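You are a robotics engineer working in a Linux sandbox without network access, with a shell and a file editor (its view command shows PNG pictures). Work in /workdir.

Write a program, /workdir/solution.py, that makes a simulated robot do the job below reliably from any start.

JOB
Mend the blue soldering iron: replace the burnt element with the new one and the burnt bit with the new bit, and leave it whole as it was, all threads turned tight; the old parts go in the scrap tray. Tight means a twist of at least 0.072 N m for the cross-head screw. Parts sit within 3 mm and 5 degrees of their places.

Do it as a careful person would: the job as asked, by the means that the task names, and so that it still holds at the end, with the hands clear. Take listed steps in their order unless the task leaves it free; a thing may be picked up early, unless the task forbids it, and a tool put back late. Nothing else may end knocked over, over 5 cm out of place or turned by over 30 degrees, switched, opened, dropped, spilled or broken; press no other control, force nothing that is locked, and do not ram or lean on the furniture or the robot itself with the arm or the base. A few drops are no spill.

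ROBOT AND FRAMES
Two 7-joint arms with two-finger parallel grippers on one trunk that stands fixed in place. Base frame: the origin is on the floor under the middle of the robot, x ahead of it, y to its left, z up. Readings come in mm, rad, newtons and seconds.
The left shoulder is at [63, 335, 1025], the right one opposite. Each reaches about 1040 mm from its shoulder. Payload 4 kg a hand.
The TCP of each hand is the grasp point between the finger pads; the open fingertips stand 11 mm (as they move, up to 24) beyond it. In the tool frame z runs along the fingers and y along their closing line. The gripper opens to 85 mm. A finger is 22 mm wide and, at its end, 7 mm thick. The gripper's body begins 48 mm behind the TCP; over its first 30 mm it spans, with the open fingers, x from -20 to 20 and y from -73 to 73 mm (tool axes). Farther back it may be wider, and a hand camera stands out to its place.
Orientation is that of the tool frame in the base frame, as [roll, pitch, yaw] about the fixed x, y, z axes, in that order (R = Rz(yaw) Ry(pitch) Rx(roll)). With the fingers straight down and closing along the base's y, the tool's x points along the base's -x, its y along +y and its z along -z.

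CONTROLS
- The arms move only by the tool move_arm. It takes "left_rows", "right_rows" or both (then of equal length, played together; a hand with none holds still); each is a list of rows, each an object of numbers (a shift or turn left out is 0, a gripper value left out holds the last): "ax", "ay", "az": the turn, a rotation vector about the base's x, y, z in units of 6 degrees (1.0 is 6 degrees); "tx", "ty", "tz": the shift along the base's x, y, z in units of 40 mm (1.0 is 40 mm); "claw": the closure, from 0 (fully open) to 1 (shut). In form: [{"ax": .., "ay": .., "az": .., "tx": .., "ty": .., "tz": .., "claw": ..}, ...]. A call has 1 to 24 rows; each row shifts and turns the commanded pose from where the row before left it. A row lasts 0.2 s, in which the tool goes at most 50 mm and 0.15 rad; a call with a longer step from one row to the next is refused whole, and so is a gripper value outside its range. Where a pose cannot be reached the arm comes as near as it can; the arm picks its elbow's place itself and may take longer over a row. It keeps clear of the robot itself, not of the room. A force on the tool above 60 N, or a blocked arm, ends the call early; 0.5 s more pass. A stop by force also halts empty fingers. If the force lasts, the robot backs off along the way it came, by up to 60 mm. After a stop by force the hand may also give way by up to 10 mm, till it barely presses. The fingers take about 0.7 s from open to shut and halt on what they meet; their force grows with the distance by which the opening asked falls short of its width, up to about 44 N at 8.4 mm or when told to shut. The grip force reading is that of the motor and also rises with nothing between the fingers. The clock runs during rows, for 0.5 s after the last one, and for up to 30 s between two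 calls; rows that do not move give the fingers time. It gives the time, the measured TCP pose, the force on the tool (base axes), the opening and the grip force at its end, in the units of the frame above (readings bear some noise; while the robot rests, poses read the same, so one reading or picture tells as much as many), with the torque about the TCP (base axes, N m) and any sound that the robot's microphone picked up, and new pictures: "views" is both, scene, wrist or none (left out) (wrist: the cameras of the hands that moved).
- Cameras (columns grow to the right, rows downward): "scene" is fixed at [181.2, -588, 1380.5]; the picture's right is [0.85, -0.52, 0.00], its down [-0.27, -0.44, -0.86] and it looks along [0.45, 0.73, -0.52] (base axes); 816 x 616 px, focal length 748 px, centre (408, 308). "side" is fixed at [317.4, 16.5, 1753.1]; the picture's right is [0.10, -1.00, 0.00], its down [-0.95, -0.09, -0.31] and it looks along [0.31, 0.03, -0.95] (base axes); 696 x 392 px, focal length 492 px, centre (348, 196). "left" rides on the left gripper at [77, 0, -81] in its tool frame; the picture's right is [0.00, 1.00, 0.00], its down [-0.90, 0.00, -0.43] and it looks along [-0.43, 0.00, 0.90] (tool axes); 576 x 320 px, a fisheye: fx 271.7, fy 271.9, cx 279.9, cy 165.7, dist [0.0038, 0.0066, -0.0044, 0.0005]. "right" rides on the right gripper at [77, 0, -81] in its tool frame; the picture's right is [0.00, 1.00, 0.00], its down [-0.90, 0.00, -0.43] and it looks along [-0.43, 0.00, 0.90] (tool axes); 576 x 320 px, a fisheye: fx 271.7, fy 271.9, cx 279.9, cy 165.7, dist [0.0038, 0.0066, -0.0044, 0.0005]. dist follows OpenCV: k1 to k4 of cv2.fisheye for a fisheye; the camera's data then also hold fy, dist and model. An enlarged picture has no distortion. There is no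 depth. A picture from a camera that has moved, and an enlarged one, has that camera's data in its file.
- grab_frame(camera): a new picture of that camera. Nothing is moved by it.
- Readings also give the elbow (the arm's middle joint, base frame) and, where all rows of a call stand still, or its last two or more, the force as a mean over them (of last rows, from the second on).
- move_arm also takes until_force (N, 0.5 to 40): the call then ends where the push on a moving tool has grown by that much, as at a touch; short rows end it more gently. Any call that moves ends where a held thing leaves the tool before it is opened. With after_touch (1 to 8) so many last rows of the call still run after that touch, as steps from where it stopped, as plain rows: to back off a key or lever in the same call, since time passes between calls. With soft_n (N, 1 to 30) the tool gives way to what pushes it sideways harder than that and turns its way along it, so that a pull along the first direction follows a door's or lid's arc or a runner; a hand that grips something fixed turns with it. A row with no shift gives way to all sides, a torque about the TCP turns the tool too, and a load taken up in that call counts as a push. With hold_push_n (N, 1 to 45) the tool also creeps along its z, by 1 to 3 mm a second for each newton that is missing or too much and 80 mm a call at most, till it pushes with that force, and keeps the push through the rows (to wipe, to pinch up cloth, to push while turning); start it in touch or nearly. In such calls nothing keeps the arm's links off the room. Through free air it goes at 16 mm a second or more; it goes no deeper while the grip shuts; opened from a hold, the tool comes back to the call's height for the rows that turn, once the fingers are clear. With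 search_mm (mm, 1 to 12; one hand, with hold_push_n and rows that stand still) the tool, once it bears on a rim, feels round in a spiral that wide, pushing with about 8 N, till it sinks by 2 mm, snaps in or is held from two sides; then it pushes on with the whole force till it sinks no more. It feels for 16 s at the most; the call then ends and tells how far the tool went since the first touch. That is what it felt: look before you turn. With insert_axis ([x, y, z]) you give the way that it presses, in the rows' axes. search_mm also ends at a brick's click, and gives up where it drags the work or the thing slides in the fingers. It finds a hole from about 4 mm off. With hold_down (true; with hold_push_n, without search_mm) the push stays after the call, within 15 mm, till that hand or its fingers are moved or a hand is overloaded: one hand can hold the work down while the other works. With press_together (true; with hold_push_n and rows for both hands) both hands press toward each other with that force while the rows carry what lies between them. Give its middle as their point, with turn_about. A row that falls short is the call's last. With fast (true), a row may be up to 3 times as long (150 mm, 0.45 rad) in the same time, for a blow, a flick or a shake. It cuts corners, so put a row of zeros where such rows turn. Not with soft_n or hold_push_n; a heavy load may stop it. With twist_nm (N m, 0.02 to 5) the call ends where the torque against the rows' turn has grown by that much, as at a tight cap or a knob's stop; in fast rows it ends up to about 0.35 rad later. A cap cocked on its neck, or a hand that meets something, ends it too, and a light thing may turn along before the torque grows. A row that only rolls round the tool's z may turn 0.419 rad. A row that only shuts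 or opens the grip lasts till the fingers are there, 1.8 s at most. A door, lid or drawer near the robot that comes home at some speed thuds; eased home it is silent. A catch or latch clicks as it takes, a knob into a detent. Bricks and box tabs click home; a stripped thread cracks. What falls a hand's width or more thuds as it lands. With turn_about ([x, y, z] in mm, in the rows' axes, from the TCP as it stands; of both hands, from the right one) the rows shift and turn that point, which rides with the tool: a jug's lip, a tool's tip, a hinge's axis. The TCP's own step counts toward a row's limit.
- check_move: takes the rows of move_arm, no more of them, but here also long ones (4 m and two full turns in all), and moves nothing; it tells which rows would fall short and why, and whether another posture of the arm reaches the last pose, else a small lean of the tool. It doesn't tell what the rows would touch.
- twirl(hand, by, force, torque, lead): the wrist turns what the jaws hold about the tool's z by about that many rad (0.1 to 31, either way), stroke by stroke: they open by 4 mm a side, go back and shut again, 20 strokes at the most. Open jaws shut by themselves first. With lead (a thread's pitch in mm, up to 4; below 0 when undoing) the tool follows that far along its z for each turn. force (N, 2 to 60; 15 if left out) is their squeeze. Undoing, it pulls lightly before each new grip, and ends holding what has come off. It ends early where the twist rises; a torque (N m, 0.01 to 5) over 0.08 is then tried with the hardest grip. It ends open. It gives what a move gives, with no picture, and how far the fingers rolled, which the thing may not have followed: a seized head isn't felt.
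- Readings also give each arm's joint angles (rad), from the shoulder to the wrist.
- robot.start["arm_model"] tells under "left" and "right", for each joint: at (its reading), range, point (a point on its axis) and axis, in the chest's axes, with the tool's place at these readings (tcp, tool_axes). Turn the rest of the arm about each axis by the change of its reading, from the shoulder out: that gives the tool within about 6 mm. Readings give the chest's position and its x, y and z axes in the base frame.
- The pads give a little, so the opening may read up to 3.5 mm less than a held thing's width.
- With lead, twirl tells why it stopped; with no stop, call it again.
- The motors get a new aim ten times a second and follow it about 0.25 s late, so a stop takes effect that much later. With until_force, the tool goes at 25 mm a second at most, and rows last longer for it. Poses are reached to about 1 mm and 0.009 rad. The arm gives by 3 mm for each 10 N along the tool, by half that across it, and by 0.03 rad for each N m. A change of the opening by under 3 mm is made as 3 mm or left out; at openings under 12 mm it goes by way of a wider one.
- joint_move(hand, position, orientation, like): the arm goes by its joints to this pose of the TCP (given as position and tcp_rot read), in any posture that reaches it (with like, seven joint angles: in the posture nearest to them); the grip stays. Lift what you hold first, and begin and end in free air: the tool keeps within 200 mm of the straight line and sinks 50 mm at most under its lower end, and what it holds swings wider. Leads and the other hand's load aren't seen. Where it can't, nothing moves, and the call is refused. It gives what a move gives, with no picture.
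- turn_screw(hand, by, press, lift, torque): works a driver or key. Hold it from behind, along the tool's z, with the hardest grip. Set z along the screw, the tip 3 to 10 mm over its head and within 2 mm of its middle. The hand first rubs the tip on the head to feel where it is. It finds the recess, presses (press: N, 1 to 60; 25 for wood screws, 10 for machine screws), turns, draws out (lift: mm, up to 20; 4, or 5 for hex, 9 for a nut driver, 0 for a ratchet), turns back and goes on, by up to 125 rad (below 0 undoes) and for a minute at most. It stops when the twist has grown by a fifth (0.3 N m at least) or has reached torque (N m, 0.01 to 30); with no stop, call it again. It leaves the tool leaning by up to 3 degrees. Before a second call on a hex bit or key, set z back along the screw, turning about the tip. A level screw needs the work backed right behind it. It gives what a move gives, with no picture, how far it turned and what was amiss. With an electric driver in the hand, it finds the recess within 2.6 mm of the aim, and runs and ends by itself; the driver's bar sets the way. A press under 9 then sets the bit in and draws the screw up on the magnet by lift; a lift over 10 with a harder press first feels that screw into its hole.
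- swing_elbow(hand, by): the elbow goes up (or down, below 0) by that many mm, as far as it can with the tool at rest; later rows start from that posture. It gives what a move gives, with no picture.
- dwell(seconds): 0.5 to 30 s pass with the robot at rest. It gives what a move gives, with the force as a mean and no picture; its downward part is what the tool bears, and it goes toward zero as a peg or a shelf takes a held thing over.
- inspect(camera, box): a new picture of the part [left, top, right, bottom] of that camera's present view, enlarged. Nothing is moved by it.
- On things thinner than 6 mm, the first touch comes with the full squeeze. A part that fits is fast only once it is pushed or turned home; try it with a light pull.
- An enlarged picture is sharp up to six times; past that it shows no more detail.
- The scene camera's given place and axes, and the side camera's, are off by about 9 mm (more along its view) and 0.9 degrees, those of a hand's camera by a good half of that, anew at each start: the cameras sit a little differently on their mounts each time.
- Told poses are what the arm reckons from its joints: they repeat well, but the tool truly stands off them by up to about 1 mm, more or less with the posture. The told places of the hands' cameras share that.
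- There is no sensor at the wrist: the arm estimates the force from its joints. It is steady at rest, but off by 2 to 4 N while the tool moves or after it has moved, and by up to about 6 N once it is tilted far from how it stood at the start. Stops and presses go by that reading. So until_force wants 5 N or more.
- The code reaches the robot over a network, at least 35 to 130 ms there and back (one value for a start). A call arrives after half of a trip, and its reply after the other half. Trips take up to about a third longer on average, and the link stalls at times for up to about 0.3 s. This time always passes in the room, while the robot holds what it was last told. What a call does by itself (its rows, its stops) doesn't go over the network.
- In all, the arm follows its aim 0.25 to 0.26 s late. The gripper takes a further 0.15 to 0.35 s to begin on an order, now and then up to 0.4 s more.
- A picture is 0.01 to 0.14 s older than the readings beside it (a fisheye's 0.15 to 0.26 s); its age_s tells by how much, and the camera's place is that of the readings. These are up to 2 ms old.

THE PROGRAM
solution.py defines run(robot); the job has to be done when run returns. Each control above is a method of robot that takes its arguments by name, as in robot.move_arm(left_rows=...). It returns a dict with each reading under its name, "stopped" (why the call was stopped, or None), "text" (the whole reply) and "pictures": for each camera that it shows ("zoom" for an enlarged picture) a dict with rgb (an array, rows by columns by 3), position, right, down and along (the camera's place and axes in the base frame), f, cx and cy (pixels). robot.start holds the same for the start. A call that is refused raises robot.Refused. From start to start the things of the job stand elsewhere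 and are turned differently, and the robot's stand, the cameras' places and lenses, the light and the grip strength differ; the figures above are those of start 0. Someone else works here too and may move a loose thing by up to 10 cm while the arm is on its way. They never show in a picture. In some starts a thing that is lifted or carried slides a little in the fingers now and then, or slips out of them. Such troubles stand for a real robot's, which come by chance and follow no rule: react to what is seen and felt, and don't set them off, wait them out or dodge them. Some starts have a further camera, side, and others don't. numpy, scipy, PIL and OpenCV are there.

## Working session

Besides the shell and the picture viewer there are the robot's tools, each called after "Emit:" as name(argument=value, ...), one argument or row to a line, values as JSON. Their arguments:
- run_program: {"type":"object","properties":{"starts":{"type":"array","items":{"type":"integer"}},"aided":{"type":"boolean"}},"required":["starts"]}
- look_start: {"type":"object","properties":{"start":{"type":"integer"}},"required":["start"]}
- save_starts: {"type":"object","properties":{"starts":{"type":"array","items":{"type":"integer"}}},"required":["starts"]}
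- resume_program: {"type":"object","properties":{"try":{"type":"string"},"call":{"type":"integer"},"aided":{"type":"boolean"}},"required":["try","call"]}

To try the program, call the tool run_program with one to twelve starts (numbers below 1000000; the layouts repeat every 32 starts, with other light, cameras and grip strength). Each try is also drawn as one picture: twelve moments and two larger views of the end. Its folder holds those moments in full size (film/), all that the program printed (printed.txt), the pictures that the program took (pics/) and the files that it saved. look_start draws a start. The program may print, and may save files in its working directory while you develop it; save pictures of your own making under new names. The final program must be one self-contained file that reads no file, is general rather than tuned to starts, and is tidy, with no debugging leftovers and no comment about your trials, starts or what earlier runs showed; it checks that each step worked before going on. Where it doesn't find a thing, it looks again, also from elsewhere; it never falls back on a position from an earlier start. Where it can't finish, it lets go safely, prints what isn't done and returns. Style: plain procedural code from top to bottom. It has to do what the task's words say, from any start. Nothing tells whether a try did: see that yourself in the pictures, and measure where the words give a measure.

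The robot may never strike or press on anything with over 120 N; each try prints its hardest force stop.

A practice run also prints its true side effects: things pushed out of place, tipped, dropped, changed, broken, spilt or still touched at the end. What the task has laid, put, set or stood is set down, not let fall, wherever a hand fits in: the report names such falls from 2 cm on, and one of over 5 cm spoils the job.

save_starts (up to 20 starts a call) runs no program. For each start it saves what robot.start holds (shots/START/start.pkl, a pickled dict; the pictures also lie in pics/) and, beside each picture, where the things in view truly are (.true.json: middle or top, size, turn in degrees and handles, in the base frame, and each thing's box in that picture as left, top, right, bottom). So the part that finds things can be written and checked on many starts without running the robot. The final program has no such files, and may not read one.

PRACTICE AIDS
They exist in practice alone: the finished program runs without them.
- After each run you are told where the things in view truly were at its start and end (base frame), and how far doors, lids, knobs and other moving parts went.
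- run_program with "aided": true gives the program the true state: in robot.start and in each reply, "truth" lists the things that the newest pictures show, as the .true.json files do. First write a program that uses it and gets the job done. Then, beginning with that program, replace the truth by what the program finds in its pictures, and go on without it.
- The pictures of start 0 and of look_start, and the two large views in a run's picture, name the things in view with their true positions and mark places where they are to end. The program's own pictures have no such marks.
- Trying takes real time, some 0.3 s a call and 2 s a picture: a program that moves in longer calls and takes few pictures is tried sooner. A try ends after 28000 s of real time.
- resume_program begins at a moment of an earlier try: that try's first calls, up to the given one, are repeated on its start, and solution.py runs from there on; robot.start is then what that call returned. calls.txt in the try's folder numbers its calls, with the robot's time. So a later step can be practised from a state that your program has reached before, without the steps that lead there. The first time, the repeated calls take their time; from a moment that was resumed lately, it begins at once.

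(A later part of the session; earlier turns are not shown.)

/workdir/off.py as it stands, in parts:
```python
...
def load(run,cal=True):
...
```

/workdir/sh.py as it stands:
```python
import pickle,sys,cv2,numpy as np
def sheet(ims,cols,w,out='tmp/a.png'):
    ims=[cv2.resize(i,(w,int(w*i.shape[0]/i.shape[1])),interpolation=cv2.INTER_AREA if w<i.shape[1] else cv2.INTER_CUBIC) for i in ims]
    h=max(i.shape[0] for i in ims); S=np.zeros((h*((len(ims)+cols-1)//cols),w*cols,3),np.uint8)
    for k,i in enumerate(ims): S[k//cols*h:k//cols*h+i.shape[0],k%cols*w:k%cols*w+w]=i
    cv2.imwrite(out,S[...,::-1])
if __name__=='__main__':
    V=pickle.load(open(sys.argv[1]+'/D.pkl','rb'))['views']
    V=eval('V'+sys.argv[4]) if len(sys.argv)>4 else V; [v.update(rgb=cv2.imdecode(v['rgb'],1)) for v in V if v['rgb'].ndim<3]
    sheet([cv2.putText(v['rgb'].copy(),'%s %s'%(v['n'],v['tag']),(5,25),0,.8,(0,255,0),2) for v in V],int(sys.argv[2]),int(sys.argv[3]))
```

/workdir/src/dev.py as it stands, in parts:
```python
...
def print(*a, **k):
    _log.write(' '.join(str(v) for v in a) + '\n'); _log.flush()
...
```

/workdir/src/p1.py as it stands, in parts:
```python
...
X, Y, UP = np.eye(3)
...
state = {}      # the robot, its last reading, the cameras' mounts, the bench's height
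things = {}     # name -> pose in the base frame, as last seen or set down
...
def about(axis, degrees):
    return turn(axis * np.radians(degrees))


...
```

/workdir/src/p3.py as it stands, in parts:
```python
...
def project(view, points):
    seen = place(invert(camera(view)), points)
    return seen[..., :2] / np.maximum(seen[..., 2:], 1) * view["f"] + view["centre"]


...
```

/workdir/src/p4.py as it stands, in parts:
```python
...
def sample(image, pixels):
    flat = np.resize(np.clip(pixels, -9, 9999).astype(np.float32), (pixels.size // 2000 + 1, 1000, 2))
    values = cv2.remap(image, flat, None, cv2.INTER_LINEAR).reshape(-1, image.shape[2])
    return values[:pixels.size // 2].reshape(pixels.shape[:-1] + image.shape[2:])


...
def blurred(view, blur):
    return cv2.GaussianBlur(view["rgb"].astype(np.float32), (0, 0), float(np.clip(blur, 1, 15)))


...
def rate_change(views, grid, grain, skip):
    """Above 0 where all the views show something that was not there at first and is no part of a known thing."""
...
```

```bash
cd /workdir && cat src/p8.py src/p9.py src/dev.py
```

```text
# ---------------------------------------------------------------- the driver

STROKE_RISE = 0.6       # of a screw in one stroke of 270 degrees


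def driver_grip(hand, frame):
    """The right hand takes the driver across its collar, the left one from behind."""
    if hand == "right":
        return grip_pose(frame, UP, *GRIPS["driver", "lying"][0])
    return join(spun(frame, bearing(UP @ frame[1])), upright((0, 0, 43)))


def pass_driver(giver):
    """Hand the driver over to the other hand; if that fails, the giver keeps it."""
    taker, meeting = other_hand(giver), (np.array([450, 30, state["bench"] + 220]), tool_axes(90, 88))
    park(taker)
    set_fingers(taker, 60)
    begin_route(giver, [[driver_grip(giver, meeting)]], width(giver))
    see_grasp(giver, spread=(2, 0.5, 2, 0.5, 2, 0.5))
    frame = join(pose(giver), held[giver][1])
    begin_route(taker, [[backed(driver_grip(taker, frame), 75)]], 60)
    found, quality = refine([look(taker, place(frame, (0, 0, 70)), 90)], [("driver", frame)], (2, 2, 2, 0.7, 0.7, 0))
    frame = found if quality > 0.3 else frame
    tool = driver_grip(taker, frame)
    stopped = move_to(taker, tool, step=8, until_force=10)
    settle(taker, (0, 0, 0), tool[0], 0.8, 2)
    set_fingers(taker, 60 if stopped else 0)
    check_grip(giver)
    if not 20 < width(taker) < 38:
        set_fingers(taker, 60)
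        move_to(taker, backed(tool, 75))
        return
    held[taker] = "driver", join(invert(pose(taker)), frame)
    del held[giver]
    set_fingers(giver, 60)
    move_to(giver, backed(pose(giver), 75))
    check_grip(taker)


def driver_tip():
    return place(held["left"][1], (0, 0, 204))


def spin_driver(axis, degrees, rise=0, **how):
    """Turn the driver about its tip, rising by so much meanwhile; tell whether that was stopped."""
    calls = 1 if how.get("fast") else 3
    count = int(abs(degrees) / 13) + 1
    rows = [row(axis * rise / count / calls, axis * np.radians(degrees) / count / calls)] * count + [row()] * 2
    return any(play("left", rows, turn_about=(pose("left")[1] @ driver_tip()).tolist(), **how) for _ in range(calls))


def take_stations(name, way):
    """The right hand goes to watch a screw from the side, the left one holds the driver high over it.

    The driver leans toward the shoulder as far as the arm's reach asks for. Gives the tool's axes for the work.
    """
    head, iron = place(join(things["iron"], screw_seat(name, LOOSE)), (0, 0, 19)), things["iron"][0]
    sides = [bearing(head - iron) + s * a for s in (-1, 1) for a in range(60, 121, 10)]
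    watches = [[(head + 5 * UP - tool_axes(side, 78) @ (15, 0, 90), tool_axes(side, 78))] for side in sides]
    if rate_routes("right", watches, width("right"))[0].min() > 5:
        park("left")
    side = sides[begin_route("right", watches, width("right"))]
    inward = bearing(chain("left", reading("left", "joint angles")[None])[2][0, 1] - head)
    options, routes = [], []
    for lean, aside in [(0, 0), *itertools.product((2.5, 5, 7, 9, 11), (-25, 0, 25))]:
        hinge = heading(inward + 90 + aside)
        leant = about(hinge, lean)
        if np.linalg.norm((head + 80 * leant @ UP - iron)[:2]) < 15.5:
            continue
        for roll in side + np.add.outer((90, 270), (-25, 0, 25)).ravel():
            turns = [leant @ tool_axes(roll + way * quarter, 0) for quarter in (0, 90, 180, 270)]
            stations = [(95, about(hinge, 9) @ turns[0])] + [(15, axes) for axes in turns]
            routes.append([(head + height * UP - axes @ driver_tip(), axes) for height, axes in stations])
            options.append((0.04 * lean ** 2, turns[0]))
    return options[begin_route("left", routes, width("left"), extra=np.array([cost for cost, _ in options]))][1]


def watch(name, iron_seen, spread=(2.5, 0.05, 3, 0.02, 1.5, 0)):
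    """See the driver's tip and the screw from the side; gives how high the screw stands over its tight place.

    iron_seen is where the right hand sees the iron; it ties that hand's view to the left hand's.
    """
    seat = join(things["iron"], screw_seat(name, TIGHT))
    for _ in range(3):
        view = look("right", place(things[name], (0, 0, 32)), 48)
        view["tool"] = shifted(view["tool"], things["iron"][0] - iron_seen)
        expected = np.r_[seat[0][:2], things[name][0][2]], seat[1]
        frame, quality = refine([view], [("screw", expected)], (0.6, 0.6, 1, 1.5, 1.5, 0))
        if see_grasp("left", view, spread) and quality > 0.27:
            things[name] = frame
            return (frame[0] - seat[0])[2]
        spread = 1.5 * np.array(spread)
    raise Failed("the %s or the driver's tip is not seen" % name)


def driver_sits_well():
    position, axes = held["left"][1]
    grip = position + 43 * axes[:, 2]
    return abs(grip[0]) < 6 and -12 < grip[2] < 16 and axes[2, 2] > np.cos(np.radians(4))


def aim_driver(name, axes, way):
    """Bring the driver's tip over a screw and measure both from several sides; gives where the right hand sees the iron."""
    axis = -axes[:, 2]
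    sight("left", "iron")
    move_to("left", (place(things[name], (0, 0, 19)) + 18 * axis - axes @ driver_tip(), axes), step=8, until_force=10)
    seen, quality = refine([look("right", things["iron"][0] + 10 * UP, 48)], parts_of(group("iron")), (2, 2, 2, 0, 0, 0.3))
    if quality < 0.4 or not sight("left", "iron"):
        raise Failed("the iron is not seen")
    watch(name, seen[0])
    shift_by("left", place(things[name], (0, 0, 19)) + 12 * axis - place(pose("left"), driver_tip()))
    first = things["iron"]
    spin_driver(axis, 180 * way, fast=True)
    if sight("left", "iron"):       # the camera's errors cancel between opposite sides
        move_group(group("iron"), ((first[0] + things["iron"][0]) / 2, first[1]))
    watch(name, seen[0])
    spin_driver(axis, -90 * way, fast=True)
    watch(name, seen[0], (0.05, 1, 0.05, 0.5, 0.02, 0))
    spin_driver(axis, -90 * way, fast=True)
    return seen[0]


def stroke(name, axis, way, **how):
    """One turn of the driver through 270 degrees; gives the twist against it, if that stopped it."""
    head, start = place(things[name], (0, 0, 19)), pose("left")[1]
    shift_by("left", head + 5 * axis - place(pose("left"), driver_tip()))
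    settle("left", driver_tip(), head + 2 * axis, 0.8, 3)
    play("left", [row(-4.5 * axis)] * 2 + [row()])
    stopped = spin_driver(axis, 270 * way, STROKE_RISE * way, **how)
    twist = -way * reading("left", "moment") @ axis if stopped else 0
    turned = (way * np.degrees(turn_between(start, pose("left")[1]) @ axis) + 30) % 360 - 30
    shift_by("left", 16 * axis)
    spin_driver(axis, -way * (turned if stopped else 270), fast=True)
    return twist


def drive(name, way):
    """Undo (way 1) or tighten (way -1) a screw; tell whether that is done, or the driver has to be gripped anew."""
    axes = take_stations(name, way)
    axis, high = -axes[:, 2], pose("left")
    iron_seen, twist, undone = aim_driver(name, axes, way), 0, 0
    for _ in range(25):
        height = watch(name, iron_seen)
        undone = max(height, undone + STROKE_RISE) if height > 3.7 else height      # a free screw rises no further
        done = undone > 5.4 if way > 0 else twist > 0.45 and height < 1
        if done or not driver_sits_well():
            move_to("left", high, step=10)
            return done
        if way > 0:
            stroke(name, axis, way, fast=True)
        else:
            twist = stroke(name, axis, way, fast=bool(height > 1.2), twist_nm=0.5)
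    move_to("left", high, step=10)
    raise Failed("the %s does not turn" % name)


def drive_all(way, waiting):
    """Fetch the driver, undo or tighten the screws in the list, striking them off, and put the driver back."""
    for _ in range(40):
        try:
            if not held and not waiting and "driver" not in homes:
                return
            if not held:
                take("driver", hands=["right"])
            elif "right" in held and not waiting:
                park("left")
                deliver("right", None, [shifted(homes["driver"], 6 * UP)])
                del homes["driver"]
                park("right")
            elif "right" in held:
                pass_driver("right")
            elif not waiting or not driver_sits_well():
                pass_driver("left")
            elif drive(waiting[0], way):
                del waiting[0]
        except Dropped as lost:
            hunt(*lost.args)
    raise Failed("the work with the driver could not be finished")


# ---------------------------------------------------------------- the job

def tray_seats(kind, across):
    """Poses for a part just over the tray's floor."""
    return [lying(kind, np.array([0, across, 14]), yaw) for yaw in (0, 180)]


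def in_tray(name):
    middle = place(things[name], SHAPES[kind_of(name)]["spot"])
    return (np.abs(place(invert(things["tray"]), middle)) < (72, 52, 35)).all()


def find_dropped(name, place_lost, holes):
    """A part that fell right over one of the holes is looked for in it when it is taken again, any other on the bench."""
    for host, frame in holes:
        if np.linalg.norm((frame[0] - place_lost)[:2]) < 8:
            hosts[name], things[name] = host, frame
            return
    hunt(name, place_lost)


def carry(name, host, seats, depth=0):
    """Take a part to one of the seats on a host, and see that it is there."""
    for _ in range(6):
        holes = [(hosts[name], things[name])] if name in hosts else []
        try:
            hand = take(name, [join(things[host], seat) for seat in seats])
            deliver(hand, host, seats, depth)
            seat = things[name]
            if depth:
                placed = confirm(hand, name, rise_of(seat)) and things[name][0][2] < seat[0][2] + 1.8
            else:
                placed = confirm(hand, host) and in_tray(name)
            park(hand)
        except Dropped as lost:
            find_dropped(*lost.args, holes + [(host, join(things[host], seats[0]))] * bool(depth))
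            placed = False
        if placed or name not in hosts and (host == "rack" or host == "tray" and in_tray(name)):
            return
    raise Failed("the %s does not stay on the %s" % (name, host))


def take_out(name, hole):
    """Move a screw from the iron to a hole of the rack; if it does not come, undo it further."""
    if state.pop("stuck", None) == name:
        drive_all(1, [name])
    try:
        carry(name, "rack", [upright((hole, 0, 12.5))], 9.5)
    except Failed:
        state["stuck"] = name if hosts.get(name) == "iron" else None
        raise


def clear_hands():
    """Set down what a hand holds, the driver at its place and a part in the tray, and move the hands away."""
    try:
        if "driver" in homes:
            drive_all(1, [])
        for hand, (name, _) in list(held.items()):
            deliver(hand, "tray", tray_seats(kind_of(name), 40))
    except (Failed, state["robot"].Refused):
        for hand in list(held):
            name, grasp = held.pop(hand)
            shift_by(hand, (state["bench"] - pose(hand)[0][2]) * UP, step=5, until_force=6)
            things[name] = join(pose(hand), grasp)
            back_off(hand, kind_of(name), 60)
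    for hand in HANDS:
        with contextlib.suppress(Failed):
            park(hand)


def steps():
    yield "finding the things", survey, ()
    yield "scrapping the burnt bit", carry, ("old bit", "tray", tray_seats("bit", -30))
    yield "undoing the screws", drive_all, (1, list(SCREWS))
    for name, hole in zip(SCREWS, (-60, -30, 0)):
        yield "taking out the " + name, take_out, (name, hole)
    yield "scrapping the burnt element", carry, ("old element", "tray", tray_seats("element", 14))
    yield "fitting the new element", carry, ("new element", "iron", [upright(ELEMENT_SEAT)], 10.5)
    for name in reversed(SCREWS):
        yield "putting in the " + name, carry, (name, "iron", [screw_seat(name, LOOSE)], 4.5)
    yield "tightening the screws", drive_all, (-1, list(SCREWS))
    yield "fitting the new bit", carry, ("new bit", "iron", [upright(BIT_SEAT)], 22.5)


def attempt(title, step, args):
    """Do a step, with up to three tries; tell whether it worked."""
    for _ in range(3):
        try:
            step(*args)
            return True
        except (Failed, state["robot"].Refused) as trouble:
            print("Trouble in %s: %s" % (title, trouble))
            clear_hands()
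    return False


def run(robot):
    state.update(robot=robot, now=robot.start, arms=robot.start["arm_model"], bench=745.0, mounts=dict.fromkeys(HANDS, MOUNT))
    plan = list(steps())
    for number, step in enumerate(plan):
        if not attempt(*step):
            print("Not done: " + "; ".join(title for title, _, _ in plan[number:]) + ".")
            return
    print("The iron is mended.")


# ================= development only
import pickle
np.set_printoptions(precision=2, suppress=True, linewidth=200)
TRUE = {}
LOG = []
MOVES = []
_call = call
def call(name, **args):
    r = _call(name, **args)
    state['calls'] = state.get('calls', 0) + 1
    seen = {}
    for t in r.get('truth') or []:
        seen.setdefault(t['name'], []).append(t)
    TRUE.update(seen)
    if 'left_position' in r and name != 'inspect': MOVES.append((state['calls'], name, r['time_s'], {k: r[k] for k in r if k.startswith(('left_', 'right_'))}))
    if r.get('stopped'): print('   STOP', state['calls'], name, r['stopped'].replace('the force on the tool changed by as much as was asked','TOUCH').split('; the commanded')[0][:130])
    extra = [l for l in r['text'].split('\n') if not l.startswith(('left_', 'right_', 'chest', 'time_s', 'stopped', 'truth', 'left joints', 'right joints')) and l.strip()]
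    if extra and name not in ('inspect', 'grab_frame'): print('   TEXT', name, [e[:200] for e in extra])
    return r
_snap = snap
def snap(hand, box):
    before = state['now']['time_s']
    v = _snap(hand, box)
    if state['now']['time_s'] == before and not state.get('warned'): print('INSPECT HAS NO READINGS'); state['warned'] = 1
    v['n'] = state['calls']; v['tag'] = state.get('tag'); v['true'] = {k: list(t) for k, t in TRUE.items()}
    v['things'] = dict(things); v['held'] = dict(held)
    LOG.append(dict(v, rgb=cv2.imencode('.jpg', v['rgb'], [cv2.IMWRITE_JPEG_QUALITY, 97, cv2.IMWRITE_JPEG_SAMPLING_FACTOR, cv2.IMWRITE_JPEG_SAMPLING_FACTOR_444])[1]))
    return v
def say(tag, h):
    print(tag, 'c', state['calls'], 't', state['now']['time_s'], h, pose(h)[0], 'F', reading(h, 'wrist_force'), 'M', reading(h, 'moment'), 'w', width(h), 'q', reading(h, 'joint angles'))
def dump():
    keys = ('hand', 'tool', 'opening', 'f', 'centre', 'rgb', 'n', 'tag', 'true', 'things', 'held')
    pickle.dump(dict(views=[{k: v[k] for k in keys} for v in LOG], true=TRUE, moves=MOVES, hosts=hosts, state={k: v for k, v in state.items() if k not in ('robot', 'now', 'first views')},
                     now={k: v for k, v in state['now'].items() if k != 'pictures'}, things=things, held=held), open('D.pkl', 'wb'))
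_log = open('log.txt', 'w')
def print(*a, **k):
    _log.write(' '.join(str(v) for v in a) + '\n'); _log.flush()
def nearest(name, xy):
    return min(TRUE[name], key=lambda t: np.hypot(*(np.array(t['centre'][:2]) - xy[:2])))
def _fmt(x):
    if isinstance(x, tuple) and len(x) == 2 and isinstance(x[1], np.ndarray) and x[1].shape == (3, 3):
        return '<%s z%s>' % (np.round(x[0], 1), np.round(x[1][:, 2], 3))
    if isinstance(x, np.ndarray) and x.ndim == 2: return ''
    if isinstance(x, dict): return 'view%s' % x.get('n') if 'rgb' in x else str(x)
    if isinstance(x, (list, tuple)): return '(' + ','.join(_fmt(v) for v in x[:4]) + (',..)' if len(x) > 4 else ')')
    if isinstance(x, (float, np.floating)): return '%.2f' % x
    return str(x)
_depth = [0]
def trace(name, after=None, args=True, pre=False):
    f = globals()[name]
    def g(*a, **k):
        if pre: print(' ' * _depth[0] + '>' + name, _fmt(a) if args else '', 'c', state.get('calls'), 't', state['now']['time_s'])
        _depth[0] += 1
        try: r = f(*a, **k)
        finally: _depth[0] -= 1
        if not pre or r is not None or after: print(' ' * _depth[0] + name, _fmt(a) if args and not pre else '', '->', _fmt(r), after(r, *a, **k) if after else '')
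        return r
    globals()[name] = g
FITS = []
_refine = refine
def refine(views, parts, spread):
    r = _refine(views, parts, spread)
    if not state.get('searching') and parts[0][0] != 'pad':
        FITS.append(([v['n'] for v in views], [v['tool'] for v in views], parts, tuple(spread), r, dict(things), {h: (n, join(pose(h), g)) for h, (n, g) in held.items()}))
        print(' ' * _depth[0] + 'fit#%d' % (len(FITS) - 1), 'v', [v['n'] for v in views], [k for k, _ in parts[:2]], 'q %.2f' % r[1], 'd', (r[0][0] - parts[0][1][0]) @ parts[0][1][1], np.degrees(turn_between(parts[0][1][1], r[0][1])) @ parts[0][1][1])
    return r
_search = search
def search(*a):
    state['searching'] = True
    r = _search(*a)
    state['searching'] = False
    print(' ' * _depth[0] + 'search', a[1][0][0], _fmt(r))
    return r
_rate = rate_routes
_begin = begin_route
def begin_route(hand, routes, opening, skip=(), extra=0):
    c, p = _rate(hand, routes, opening, skip); b = int(np.argmin(c + extra))
    if c[b] > 2.5: print(' ' * _depth[0] + 'route', hand, b, 'cost %.1f' % c[b], routes[b][0][0], p[b])
    globals()['rate_routes'] = lambda *a: (c, p)
    try: return _begin(hand, routes, opening, skip, extra)
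    finally: globals()['rate_routes'] = _rate
TN = {'old bit': 'burnt bit', 'old element': 'burnt element', 'driver': 'cross screwdriver'}
def truth(name, p):
    n = 'cross-head screw' if 'screw' in name else TN.get(name, name)
    if n not in TRUE: return ''
    t = nearest(n, p); return 'TRUE %s %s tilt %s yaw %s' % (t['centre'], t.get('foot_top_z'), t.get('tilt'), t.get('yaw'))
def hf(h): return join(pose(h), held[h][1]) if h in held else None
for n in ('take', 'lay_in_the_open', 'deliver', 'pass_driver', 'drive', 'hunt'): trace(n, pre=True, args=n != 'deliver')
trace('choose_grip', args=False)
trace('grip_and_lift', args=False, after=lambda r, h, *a: 'w %s F %s' % (width(h), reading(h, 'wrist_force')))
trace('lower_into', args=False, after=lambda r, h, g, d: 'foot-goal %s F %s %s' % (hf(h)[0] - g[0], reading(h, 'wrist_force'), truth(held[h][0], g[0])))
trace('stroke', args=False, after=lambda r, n, *a, **k: 't %s %s' % (state['now']['time_s'], truth(n, things[n][0])))
_spin = spin_driver
def spin_driver(axis, degrees, rise=0, **how):
    r = _spin(axis, degrees, rise, **how)
    if rise: print('  spun', 'tip-head', (place(pose('left'), driver_tip()) - place(things[state['screw']], (0, 0, 19))), 'F', reading('left', 'wrist_force'), 'M', reading('left', 'moment'))
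    return r
_drive = drive
def drive(name, way):
    state['screw'] = name
    return _drive(name, way)
_js = joint_step
def joint_step(hand, angles):
    r = _js(hand, angles)
    if not r: print('  JOINT STEP FAILED', hand, reading(hand, 'joint angles'), angles)
    return r
trace('take_stations', args=False, after=lambda r, *a: 'lean %.1f' % np.degrees(np.arccos(-r[2, 2])))
trace('confirm')
trace('watch', args=False, after=lambda r, *a: 'tip %s grip %s' % (driver_tip(), place(held['left'][1], (0, 0, 43))))
_dump = dump
def dump():
    _dump(); pickle.dump(FITS, open('F.pkl', 'wb'))
def traced(step):
    def g(*a):
        import traceback
        try: return step(*a)
        except Exception:
            print(traceback.format_exc()[-900:]); dump(); raise
    return g
def run(robot):
    import traceback, copy
    t0 = time.time()
    state.update(robot=robot, now=robot.start, bench=745.0, mounts=dict.fromkeys(HANDS, MOUNT), calls=0)
    first = 0
    if RESUME:
        first = RESUME[1]; s, a, b, c = pickle.load(open('/workdir/runs/%s/cp%d.pkl' % RESUME, 'rb'))
        state.update(s); things.update(a); hosts.update(b); held.update(c)
    else: state['arms'] = robot.start['arm_model']
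    try:
        for k, (title, step, args) in enumerate(steps()):
            if k < first or k in SKIP: continue
            if k > LAST: break
            pickle.dump(({k: v for k, v in state.items() if k not in ('robot', 'now', 'first views')}, things, hosts, held), open('cp%d.pkl' % k, 'wb'))
            print('=== step', k, title, 'call', state['calls'], 't', state['now']['time_s'], 'real', int(time.time() - t0))
            state['tag'] = 'survey' if k == 0 else str(k)
            if not attempt(title, traced(step), args): print('GAVE UP'); break
        print('=== END call', state['calls'], 't', state['now']['time_s'], 'real', int(time.time() - t0))
        pickle.dump(({k: v for k, v in state.items() if k not in ('robot', 'now', 'first views')}, things, hosts, held), open('cp%d.pkl' % k, 'wb'))
    except Exception:
        print(traceback.format_exc()[-1500:])
    dump()
```

```bash
cd /workdir && cat t_nov.py && cat off.py && cat mk.sh lg.sh && ls runs | tail -5 && nproc
```

```text
exec(open('/workdir/off.py').read())
ims=[]
for run,kind,sets in (('028_start2','screw',[((474,476),(632,-119)),((478,480),(585,-80)),((484,490),(700,-80)),((492,494),(585,-210)),((502,508),(600,60)),((672,),(690,89)),((719,),(643,60))]),('027_start0','bit',[((47,),(560,70))])):
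    V,D=load(run,False); N={v['n']:v for v in V}
    for ns,mid in sets:
        vs=[N[n] for n in ns]; things.clear(); things.update(vs[0]['things']); things.pop('first screw' if kind=='screw' else 'old bit',0)
        t=time.time(); f,q=search(vs,[(kind,upright((0,0,0)))],mid,(190,190)); print(ns,f and (f[0],f[1][:,2]),q,'%.1fs'%(time.time()-t))
        if f:
            v=dict(vs[0]); c=place(f,SHAPES[kind]['spot']); u=project(v,c); z=240/(v['f']*SHAPES[kind]['size']*1.6/np.linalg.norm(c-camera(v)[0]))
            v['rgb']=cv2.warpAffine(v['rgb'],np.array([[z,0,240-u[0]*z],[0,z,240-u[1]*z]]),(480,480),flags=cv2.INTER_CUBIC); v['f']*=z; v['centre']=(v['centre']-u)*z+240
            ims.append(cv2.putText(draw(v,[(kind,f)]),'%s q%.2f'%(ns,q),(5,25),0,.8,(0,255,0),2))
sheet(ims,4,380,'tmp/a.png')
import pickle,os,sys
for p in ('p1','p2','p3','p4','p5','p6'):
    if os.path.exists(f'/workdir/src/{p}.py'): exec(compile(open(f'/workdir/src/{p}.py').read(),p,'exec'))
from sh import sheet
np.set_printoptions(precision=2,suppress=True,linewidth=200)
def load(run,cal=True):
    D=pickle.load(open(f'/workdir/runs/{run}/D.pkl','rb')); V=D['views']; [v.update(rgb=cv2.imdecode(v['rgb'],1)) for v in V if v['rgb'].ndim<3]; state.clear(); state.update(D['state']); things.clear(); state['now']=D['now']
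    state['first views']=[v for v in V if v['tag']=='survey' and v['opening']>80 and v['f']<380]
    if cal and state['mounts']['left'][0][0]==77:
        f=f'/workdir/runs/{run}/cal.pkl'
        if not os.path.exists(f):
            z=[calibrate(h,[v for v in V if v['hand']==h and v['tag']=='survey'],[v for v in V if v['hand']==h and v['tag'] in('open','shut')]) for h in HANDS]
            pickle.dump((state['mounts'],z),open(f,'wb'))
        state['mounts'],z=pickle.load(open(f,'rb')); state['bench']=np.mean(z)
    return V,D
def draw(v,parts,im=None,spacing=1.5,occl=True):
    im=v['rgb'].copy() if im is None else im
    for kind,f in parts:
        P,U,N=[a[0] for a in outline(v,kind,f[0][None],f[1][None],spacing)]
        hid=~N.any(1)
        if occl:
            if kind!='pad': hid|=behind_fingers(v,P)
            for k,g in parts: hid|=behind_part(v,P,k,g)
        for u in U[~hid]:
            if abs(u).max()<5000: cv2.circle(im,tuple(np.round(u*16).astype(int)),10,(0,255,0),-1,cv2.LINE_AA,4)
    return im
def old(run):
    out=[]
    for e in pickle.load(open(f'/workdir/runs/{run}/D.pkl','rb'))['log']:
        p=e['pic']
        if 'along' not in p or e['hand'] not in HANDS: continue
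        A=Rotation.from_matrix(np.array([p[k] for k in('right','down','along')]).T).as_matrix()
        out.append(dict(hand=e['hand'],tool=join((np.array(p['position']),A),invert(MOUNT)),opening=e['w'][e['hand']],f=p['f'],centre=np.array([p['cx'],p['cy']])-.5,rgb=p['rgb'],tag=e['tag'],truth=e['truth']))
    return out
import json,glob
def pics(run,hand,opening):
    out=[]
    for f in sorted(glob.glob(f'/workdir/runs/{run}/pics/*zoom.json')):
        p=json.load(open(f))
        A=Rotation.from_matrix(np.array([p[k] for k in('right','down','along')]).T).as_matrix()
        out.append(dict(hand=hand,tool=join((np.array(p['position']),A),invert(MOUNT)),opening=opening,f=p['f'],centre=np.array([p['cx'],p['cy']])-.5,rgb=cv2.imread(f[:-4]+'png')[...,::-1].copy(),tag=f[-13:-10]))
    return out
def load010(st):
    D=pickle.load(open(f'/workdir/runs/010_start{st}/D.pkl','rb')); V=[]; T={}
    for (tag,h),s,pics_,truth,*_ in D:
        if tag=='frame': continue
        p=list(pics_.values())[0]; A=Rotation.from_matrix(np.array([p[k] for k in('right','down','along')]).T).as_matrix()
        V.append(dict(hand=h,tool=join((np.array(p['position']),A),invert(MOUNT)),opening=s[h][2],f=p['f'],centre=np.array([p['cx'],p['cy']])-.5,rgb=p['rgb'],tag=tag))
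        for t in truth or []: T[t['name']]=[t]
    state.clear(); things.clear(); state.update(bench=745.,mounts={h:MOUNT for h in HANDS})
    f=f'/workdir/runs/010_start{st}/cal.pkl'
    if not os.path.exists(f):
        z=[calibrate(h,[v for v in V if v['hand']==h and v['tag']=='survey'],[v for v in V if v['hand']==h and v['tag'] in('open','shut')]) for h in HANDS]
        pickle.dump((state['mounts'],z),open(f,'wb'))
    state['mounts'],z=pickle.load(open(f,'rb')); state['bench']=np.mean(z)
    return [v for v in V if v['tag']=='survey'],T
def surveys():
    for st in (1,5,8,17,20,27): yield (f'010/{st}',*load010(st))
    for r in sorted(glob.glob('/workdir/runs/02*/D.pkl')):
        V,D=load(r.split('/')[-2]); V=[v for v in V if v['tag']=='survey']
        if len(V)>=8: yield r.split('/')[-2],V[:8],{**D['true'],**V[7]['true']}
def true_frames(T):
    F={}; I=np.eye(3); C=lambda n:np.array(T[n][0]['centre'],float); Yw=lambda n,a=0:about(UP,T[n][0]['yaw']+a)
    if 'burnt element' in T: F['iron']=np.r_[C('burnt element')[:2],882],I
    if 'screw block' in T: F['rack']=C('screw block')-11*UP,Yw('screw block')
    if 'spares block' in T: F['spares']=C('spares block')-11*UP,Yw('spares block')
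    if 'iron scrap' in T: F['tray']=np.r_[T['iron scrap'][0]['top'][:2],740],Yw('iron scrap',90)
    if 'cross screwdriver' in T: R=Yw('cross screwdriver')@about(Y,91.8); F['driver']=C('cross screwdriver')-R[:,2]*102-UP*2,R
    if 'new element' in T and T['new element'][0]['tilt']==0: F['new element']=C('new element')-49*UP,Yw('new element',-30)
    return F
#!/bin/bash
# usage: mk.sh LAST "SKIP" "RESUME"
cd /workdir
cat src/p[1-9].py src/dev.py > solution.py
echo "LAST=${1:-99}; SKIP=[${2}]; RESUME=${3:-None}" >> solution.py
python -c "import ast;ast.parse(open('/workdir/solution.py').read())" && wc -l solution.py
#!/bin/bash
# lg.sh RUN FROMSTEP [TOSTEP] : compact log
awk -v a="=== step $2 " -v b="=== step ${3:-99} " 'index($0,a){p=1} index($0,b){p=0} p' /workdir/runs/$1/log.txt | grep -v "^ *fit#.*\('driver'\]\|\['screw'\]\)\|~~~\|\^^^\|^  File\|^    [a-z]*.*(.*)$\|^Traceback\|^$\|~^" | sed 's/  */ /g' | cut -c1-${W:-170}
027_start5
028_start0
028_start1
028_start2
028_start5
2
```

View /workdir/tmp/a.png

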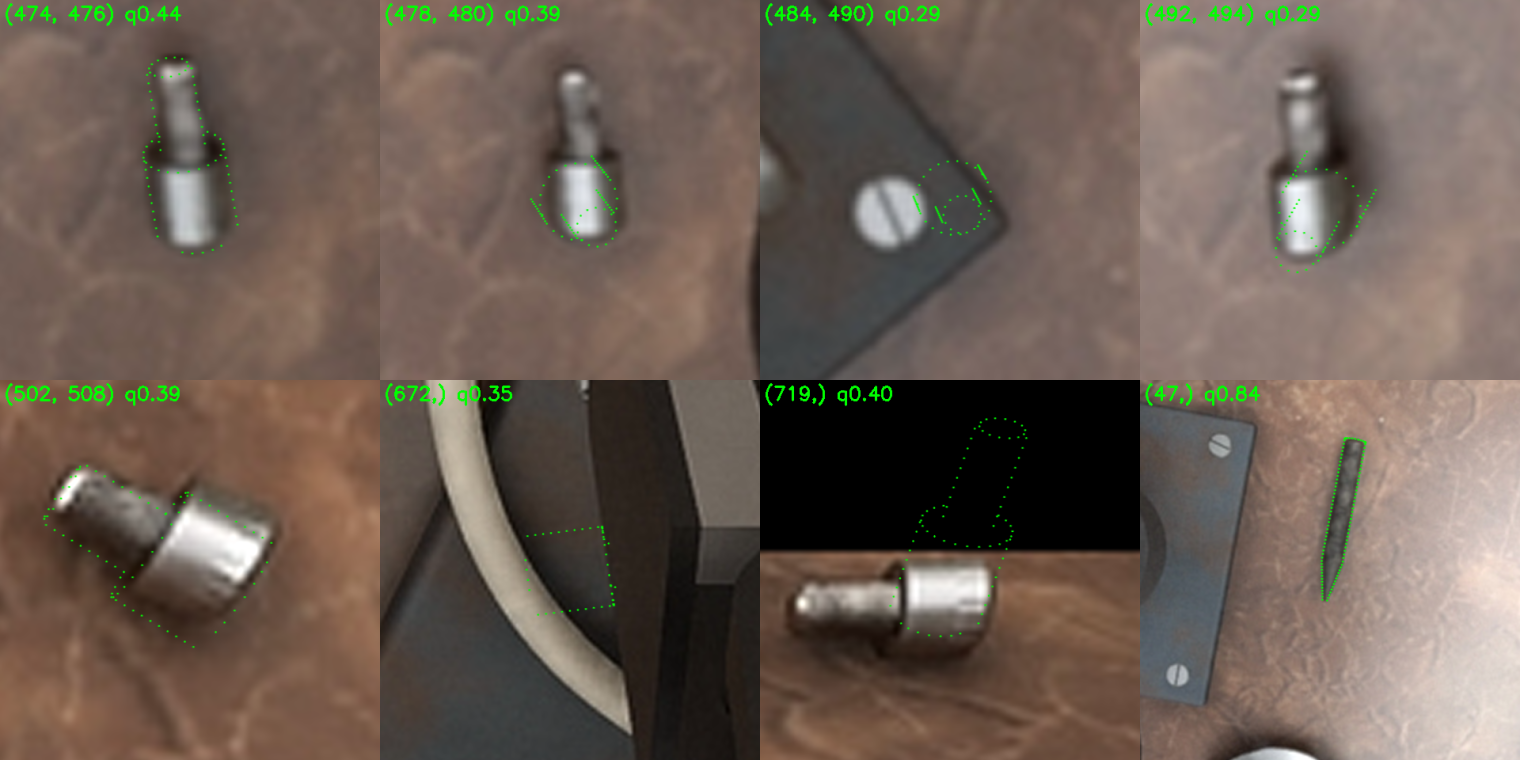

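```bash
cd /workdir && cat > t_sh.py <<'EOF'
exec(open('/workdir/off.py').read())
def shine(yaw, P):
    along, across = np.moveaxis((np.dstack(np.meshgrid(*[np.arange(-14, 15.0)] * 2, [0])) @ about(UP, yaw))[..., :2], 2, 0)
    z = along + 9.5
    radius = np.where(z > 9.5, 4.5, 2.5)
    inside = (z > 0) & (z < 19) & (np.abs(across) < radius)
    ridge = (z > 0.3) & (np.abs(z - 9.5) > P[0]) & (z < 18.5) & (np.abs(across) < 0.6 * radius)
    return cv2.GaussianBlur((np.where(z > 9.5, 1, P[1]) * ridge - P[2] * inside).astype(np.float32), (0, 0), 0.7)
def match(views, mid, reach, P):
    grid = np.dstack(np.meshgrid(*[np.arange(m - r, m + r, 1.0) for m, r in zip(mid, reach)], [state["bench"]]))
    changed = rate_change(views, grid + 4.5 * UP, 1.0, [])
    flats = [sample(blurred(v, 1), project(v, grid + 7 * UP)) for v in views]
    flats = [f[..., 2] if P[3] else f.mean(2) for f in flats]
    yaws = np.arange(0, 360, 6)
    S = np.array([np.mean([cv2.matchTemplate(np.ascontiguousarray(f), shine(y, P), cv2.TM_CCOEFF_NORMED) for f in flats], 0) for y in yaws])
    best, yaw = S.max(0), yaws[S.argmax(0)]
    ch = cv2.dilate(changed.astype(np.float32), np.ones((9, 9)))[14:-14, 14:-14]
    g = grid[14:-14, 14:-14]
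    out = []
    for gate in (True, False):
        b = best * (ch > 0) if gate else best.copy()
        for _ in range(3):
            i = np.unravel_index(b.argmax(), b.shape); out.append('%s y%d %.2f c%.2f' % (g[i][:2].round(0), yaw[i], b[i], ch[i]))
            b[np.linalg.norm(g - g[i], axis=2) < 15] = 0
        out.append('|')
    return out
V,D=load('028_start2',False); N={v['n']:v for v in V}
print(N[474]['true']['cross-head screw'])
for P in ((1,0.7,0.35,1),(1,0.7,0.35,0),(1,0.7,0.2,1),(1,0.85,0.45,1)):
  print(P)
  for ns,mid in [((474,476),(632,-119)),((478,480),(585,-80)),((484,490),(700,-80)),((492,494),(585,-210)),((502,508),(600,60)),((672,),(690,89)),((719,),(643,60))]:
    vs=[N[n] for n in ns]; things.clear(); things.update(vs[0]['things']); things.pop('first screw',0)
    t=time.time(); print(ns,*match(vs,mid,(210,210),P),'%.1fs'%(time.time()-t))
EOF
python t_sh.py
```

```text
[{'name': 'cross-head screw', 'centre': [636.0, 1.0, 887.0], 'size': [9.0, 9.0, 19.0], 'yaw': -6.0, 'tilt': 0, 'foot_top_z': [877.0, 896.0]}, {'name': 'cross-head screw', 'centre': [465.0, -103.0, 744.0], 'size': [9.0, 9.0, 19.0], 'yaw': 73.0, 'tilt': 89, 'foot_top_z': [739.0, 750.0]}]
(1, 0.7, 0.35, 1)
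(474, 476) [ 464. -103.] y162 0.82 c0.29 [450. -97.] y336 0.26 c0.10 [ 513. -178.] y192 0.21 c0.00 | [ 464. -103.] y162 0.82 c0.29 [673. -19.] y300 0.69 c-0.15 [600. -18.] y258 0.66 c-0.15 | 4.0s
(478, 480) [ 465. -103.] y162 0.85 c0.34 [540. 112.] y30 0.38 c0.60 [451. -97.] y336 0.29 c0.08 | [ 465. -103.] y162 0.85 c0.34 [672. -20.] y318 0.69 c-0.15 [603.  69.] y228 0.62 c-0.15 | 3.2s
(484, 490) [595. -27.] y48 0.63 c0.07 [722.  97.] y198 0.43 c0.04 [513. 106.] y102 0.43 c0.02 | [600. -18.] y258 0.64 c-0.15 [672. -19.] y300 0.63 c-0.15 [672.  61.] y48 0.62 c-0.15 | 3.4s
(492, 494) [ 465. -103.] y162 0.63 c0.85 [ 518. -209.] y186 0.28 c0.03 [600. -31.] y96 0.26 c0.07 | [ 465. -103.] y162 0.63 c0.85 [ 513. -214.] y102 0.55 c-0.15 [422. -23.] y6 0.52 c-0.15 | 3.8s
(502, 508) [ 466. -103.] y168 0.76 c0.66 [657. -42.] y150 0.32 c0.40 [ 451. -102.] y6 0.31 c0.16 | [ 466. -103.] y168 0.76 c0.66 [673.  59.] y60 0.65 c-0.15 [603.  60.] y132 0.63 c-0.15 | 3.9s
(672,) [710.  96.] y198 0.49 c0.03 [771. 119.] y36 0.48 c0.14 [731. 101.] y18 0.47 c0.11 | [537. 190.] y12 1.00 c-0.15 [555. 189.] y324 0.70 c-0.15 [577. 192.] y144 0.59 c-0.15 | 3.0s
(719,) [ 465. -104.] y174 0.51 c0.97 [658. -85.] y78 0.42 c0.07 [681. -31.] y120 0.39 c0.01 | [677. -20.] y276 0.60 c-0.15 [596.  60.] y42 0.56 c-0.15 [ 465. -104.] y174 0.51 c0.97 | 2.7s
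(1, 0.7, 0.35, 0)
(474, 476) [ 464. -103.] y162 0.77 c0.29 [450. -97.] y336 0.23 c0.10 [ 513. -178.] y192 0.20 c0.00 | [ 464. -103.] y162 0.77 c0.29 [673. -19.] y300 0.68 c-0.15 [600. -18.] y258 0.68 c-0.15 | 3.3s
(478, 480) [ 465. -103.] y162 0.82 c0.34 [540. 112.] y30 0.37 c0.60 [ 512. -172.] y222 0.26 c0.01 | [ 465. -103.] y162 0.82 c0.34 [672. -20.] y318 0.69 c-0.15 [603. -20.] y228 0.64 c-0.15 | 4.0s
(484, 490) [595. -27.] y48 0.61 c0.07 [722.  97.] y198 0.44 c0.04 [741. 103.] y18 0.43 c0.03 | [600. -18.] y258 0.65 c-0.15 [673. -19.] y294 0.65 c-0.15 [679.  61.] y132 0.64 c-0.15 | 3.9s
(492, 494) [ 465. -103.] y162 0.57 c0.85 [600. -31.] y96 0.28 c0.07 [ 508. -147.] y186 0.24 c0.03 | [395. -21.] y6 0.62 c-0.15 [ 465. -103.] y162 0.57 c0.85 [602. -19.] y240 0.54 c-0.15 | 3.9s
(502, 508) [ 466. -103.] y168 0.73 c0.66 [657. -42.] y150 0.30 c0.40 [547. 150.] y138 0.29 c0.17 | [ 466. -103.] y168 0.73 c0.66 [604.  63.] y168 0.69 c-0.15 [673.  59.] y60 0.65 c-0.15 | 3.1s
(672,) [710.  96.] y198 0.50 c0.03 [731. 101.] y18 0.48 c0.11 [770. 118.] y36 0.48 c0.14 | [527. 186.] y6 1.00 c-0.15 [564. 192.] y6 0.66 c-0.15 [603.  61.] y132 0.54 c-0.15 | 2.7s
(719,) [ 465. -104.] y174 0.46 c0.97 [668.  84.] y246 0.36 c0.01 [594.  67.] y336 0.32 c0.06 | [468.  20.] y12 1.00 c-0.15 [468.  35.] y12 1.00 c-0.15 [468.  50.] y30 1.00 c-0.15 | 3.1s
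(1, 0.7, 0.2, 1)
(474, 476) [ 464. -103.] y162 0.81 c0.29 [450. -97.] y336 0.26 c0.10 [ 513. -178.] y192 0.23 c0.00 | [ 464. -103.] y162 0.81 c0.29 [673. -19.] y300 0.79 c-0.15 [596. -19.] y300 0.76 c-0.15 | 3.9s
(478, 480) [ 465. -103.] y162 0.84 c0.34 [540. 113.] y24 0.47 c0.60 [451. -97.] y336 0.29 c0.08 | [ 465. -103.] y162 0.84 c0.34 [673. -20.] y312 0.79 c-0.15 [603.  69.] y228 0.72 c-0.15 | 4.0s
(484, 490) [595. -27.] y42 0.70 c0.07 [537. 111.] y54 0.63 c0.51 [513. 105.] y54 0.58 c0.02 | [672.  61.] y48 0.74 c-0.15 [673. -19.] y294 0.73 c-0.15 [600. -18.] y258 0.73 c-0.15 | 3.3s
(492, 494) [ 455. -100.] y342 0.60 c0.42 [600. -31.] y96 0.32 c0.07 [ 518. -209.] y168 0.27 c0.03 | [596. -20.] y306 0.61 c-0.15 [416. -27.] y54 0.60 c-0.15 [ 455. -100.] y342 0.60 c0.42 | 3.7s
(502, 508) [ 466. -103.] y168 0.84 c0.66 [504. 148.] y54 0.38 c0.17 [544. 153.] y144 0.37 c0.17 | [ 466. -103.] y168 0.84 c0.66 [603.  60.] y132 0.74 c-0.15 [673.  59.] y60 0.73 c-0.15 | 4.0s
(672,) [711.  96.] y198 0.60 c0.01 [775. 122.] y216 0.58 c0.14 [740. 104.] y198 0.58 c0.13 | [793. 158.] y126 1.00 c-0.15 [537. 187.] y42 1.00 c-0.15 [555. 189.] y6 1.00 c-0.15 | 3.2s
(719,) [ 465. -104.] y174 0.67 c0.97 [658. -85.] y78 0.46 c0.07 [594.  67.] y336 0.45 c0.06 | [ 465. -104.] y174 0.67 c0.97 [676. -21.] y276 0.66 c-0.15 [596.  60.] y42 0.66 c-0.15 | 3.0s
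(1, 0.85, 0.45, 1)
(474, 476) [ 465. -103.] y162 0.77 c0.27 [451. -97.] y330 0.32 c0.26 [ 515. -189.] y192 0.16 c0.02 | [ 465. -103.] y162 0.77 c0.27 [673. -19.] y300 0.53 c-0.15 [600. -18.] y258 0.52 c-0.15 | 3.3s
(478, 480) [ 465. -103.] y162 0.80 c0.34 [529. 110.] y12 0.32 c0.03 [545. 115.] y210 0.27 c0.33 | [ 465. -103.] y162 0.80 c0.34 [672. -20.] y318 0.54 c-0.15 [ 501. -127.] y276 0.53 c-0.15 | 3.3s
(484, 490) [595. -27.] y48 0.51 c0.07 [712.  95.] y6 0.36 c0.02 [741. 103.] y18 0.36 c0.03 | [595. -27.] y48 0.51 c0.07 [672. -19.] y300 0.50 c-0.15 [672.  61.] y48 0.47 c-0.15 | 4.2s
(492, 494) [ 465. -103.] y162 0.61 c0.85 [ 518. -209.] y186 0.25 c0.03 [ 508. -147.] y186 0.23 c0.03 | [ 465. -103.] y162 0.61 c0.85 [ 514. -214.] y108 0.51 c-0.15 [ 507. -171.] y276 0.49 c-0.15 | 4.4s
(502, 508) [ 466. -103.] y168 0.66 c0.66 [657. -42.] y150 0.26 c0.40 [ 451. -102.] y6 0.26 c0.16 | [ 466. -103.] y168 0.66 c0.66 [673.  59.] y60 0.52 c-0.15 [603.  60.] y132 0.49 c-0.15 | 3.7s
(672,) [710.  96.] y198 0.43 c0.03 [771. 119.] y36 0.42 c0.14 [731. 101.] y18 0.41 c0.11 | [537. 192.] y354 0.53 c-0.15 [555. 192.] y186 0.43 c-0.15 [710.  96.] y198 0.43 c0.03 | 2.4s
(719,) [ 465. -104.] y174 0.37 c0.97 [658. -85.] y84 0.36 c0.07 [668.  84.] y246 0.34 c0.01 | [677. -20.] y276 0.49 c-0.15 [604.  60.] y132 0.43 c-0.15 [631.  39.] y60 0.43 c-0.15 | 2.7s
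```

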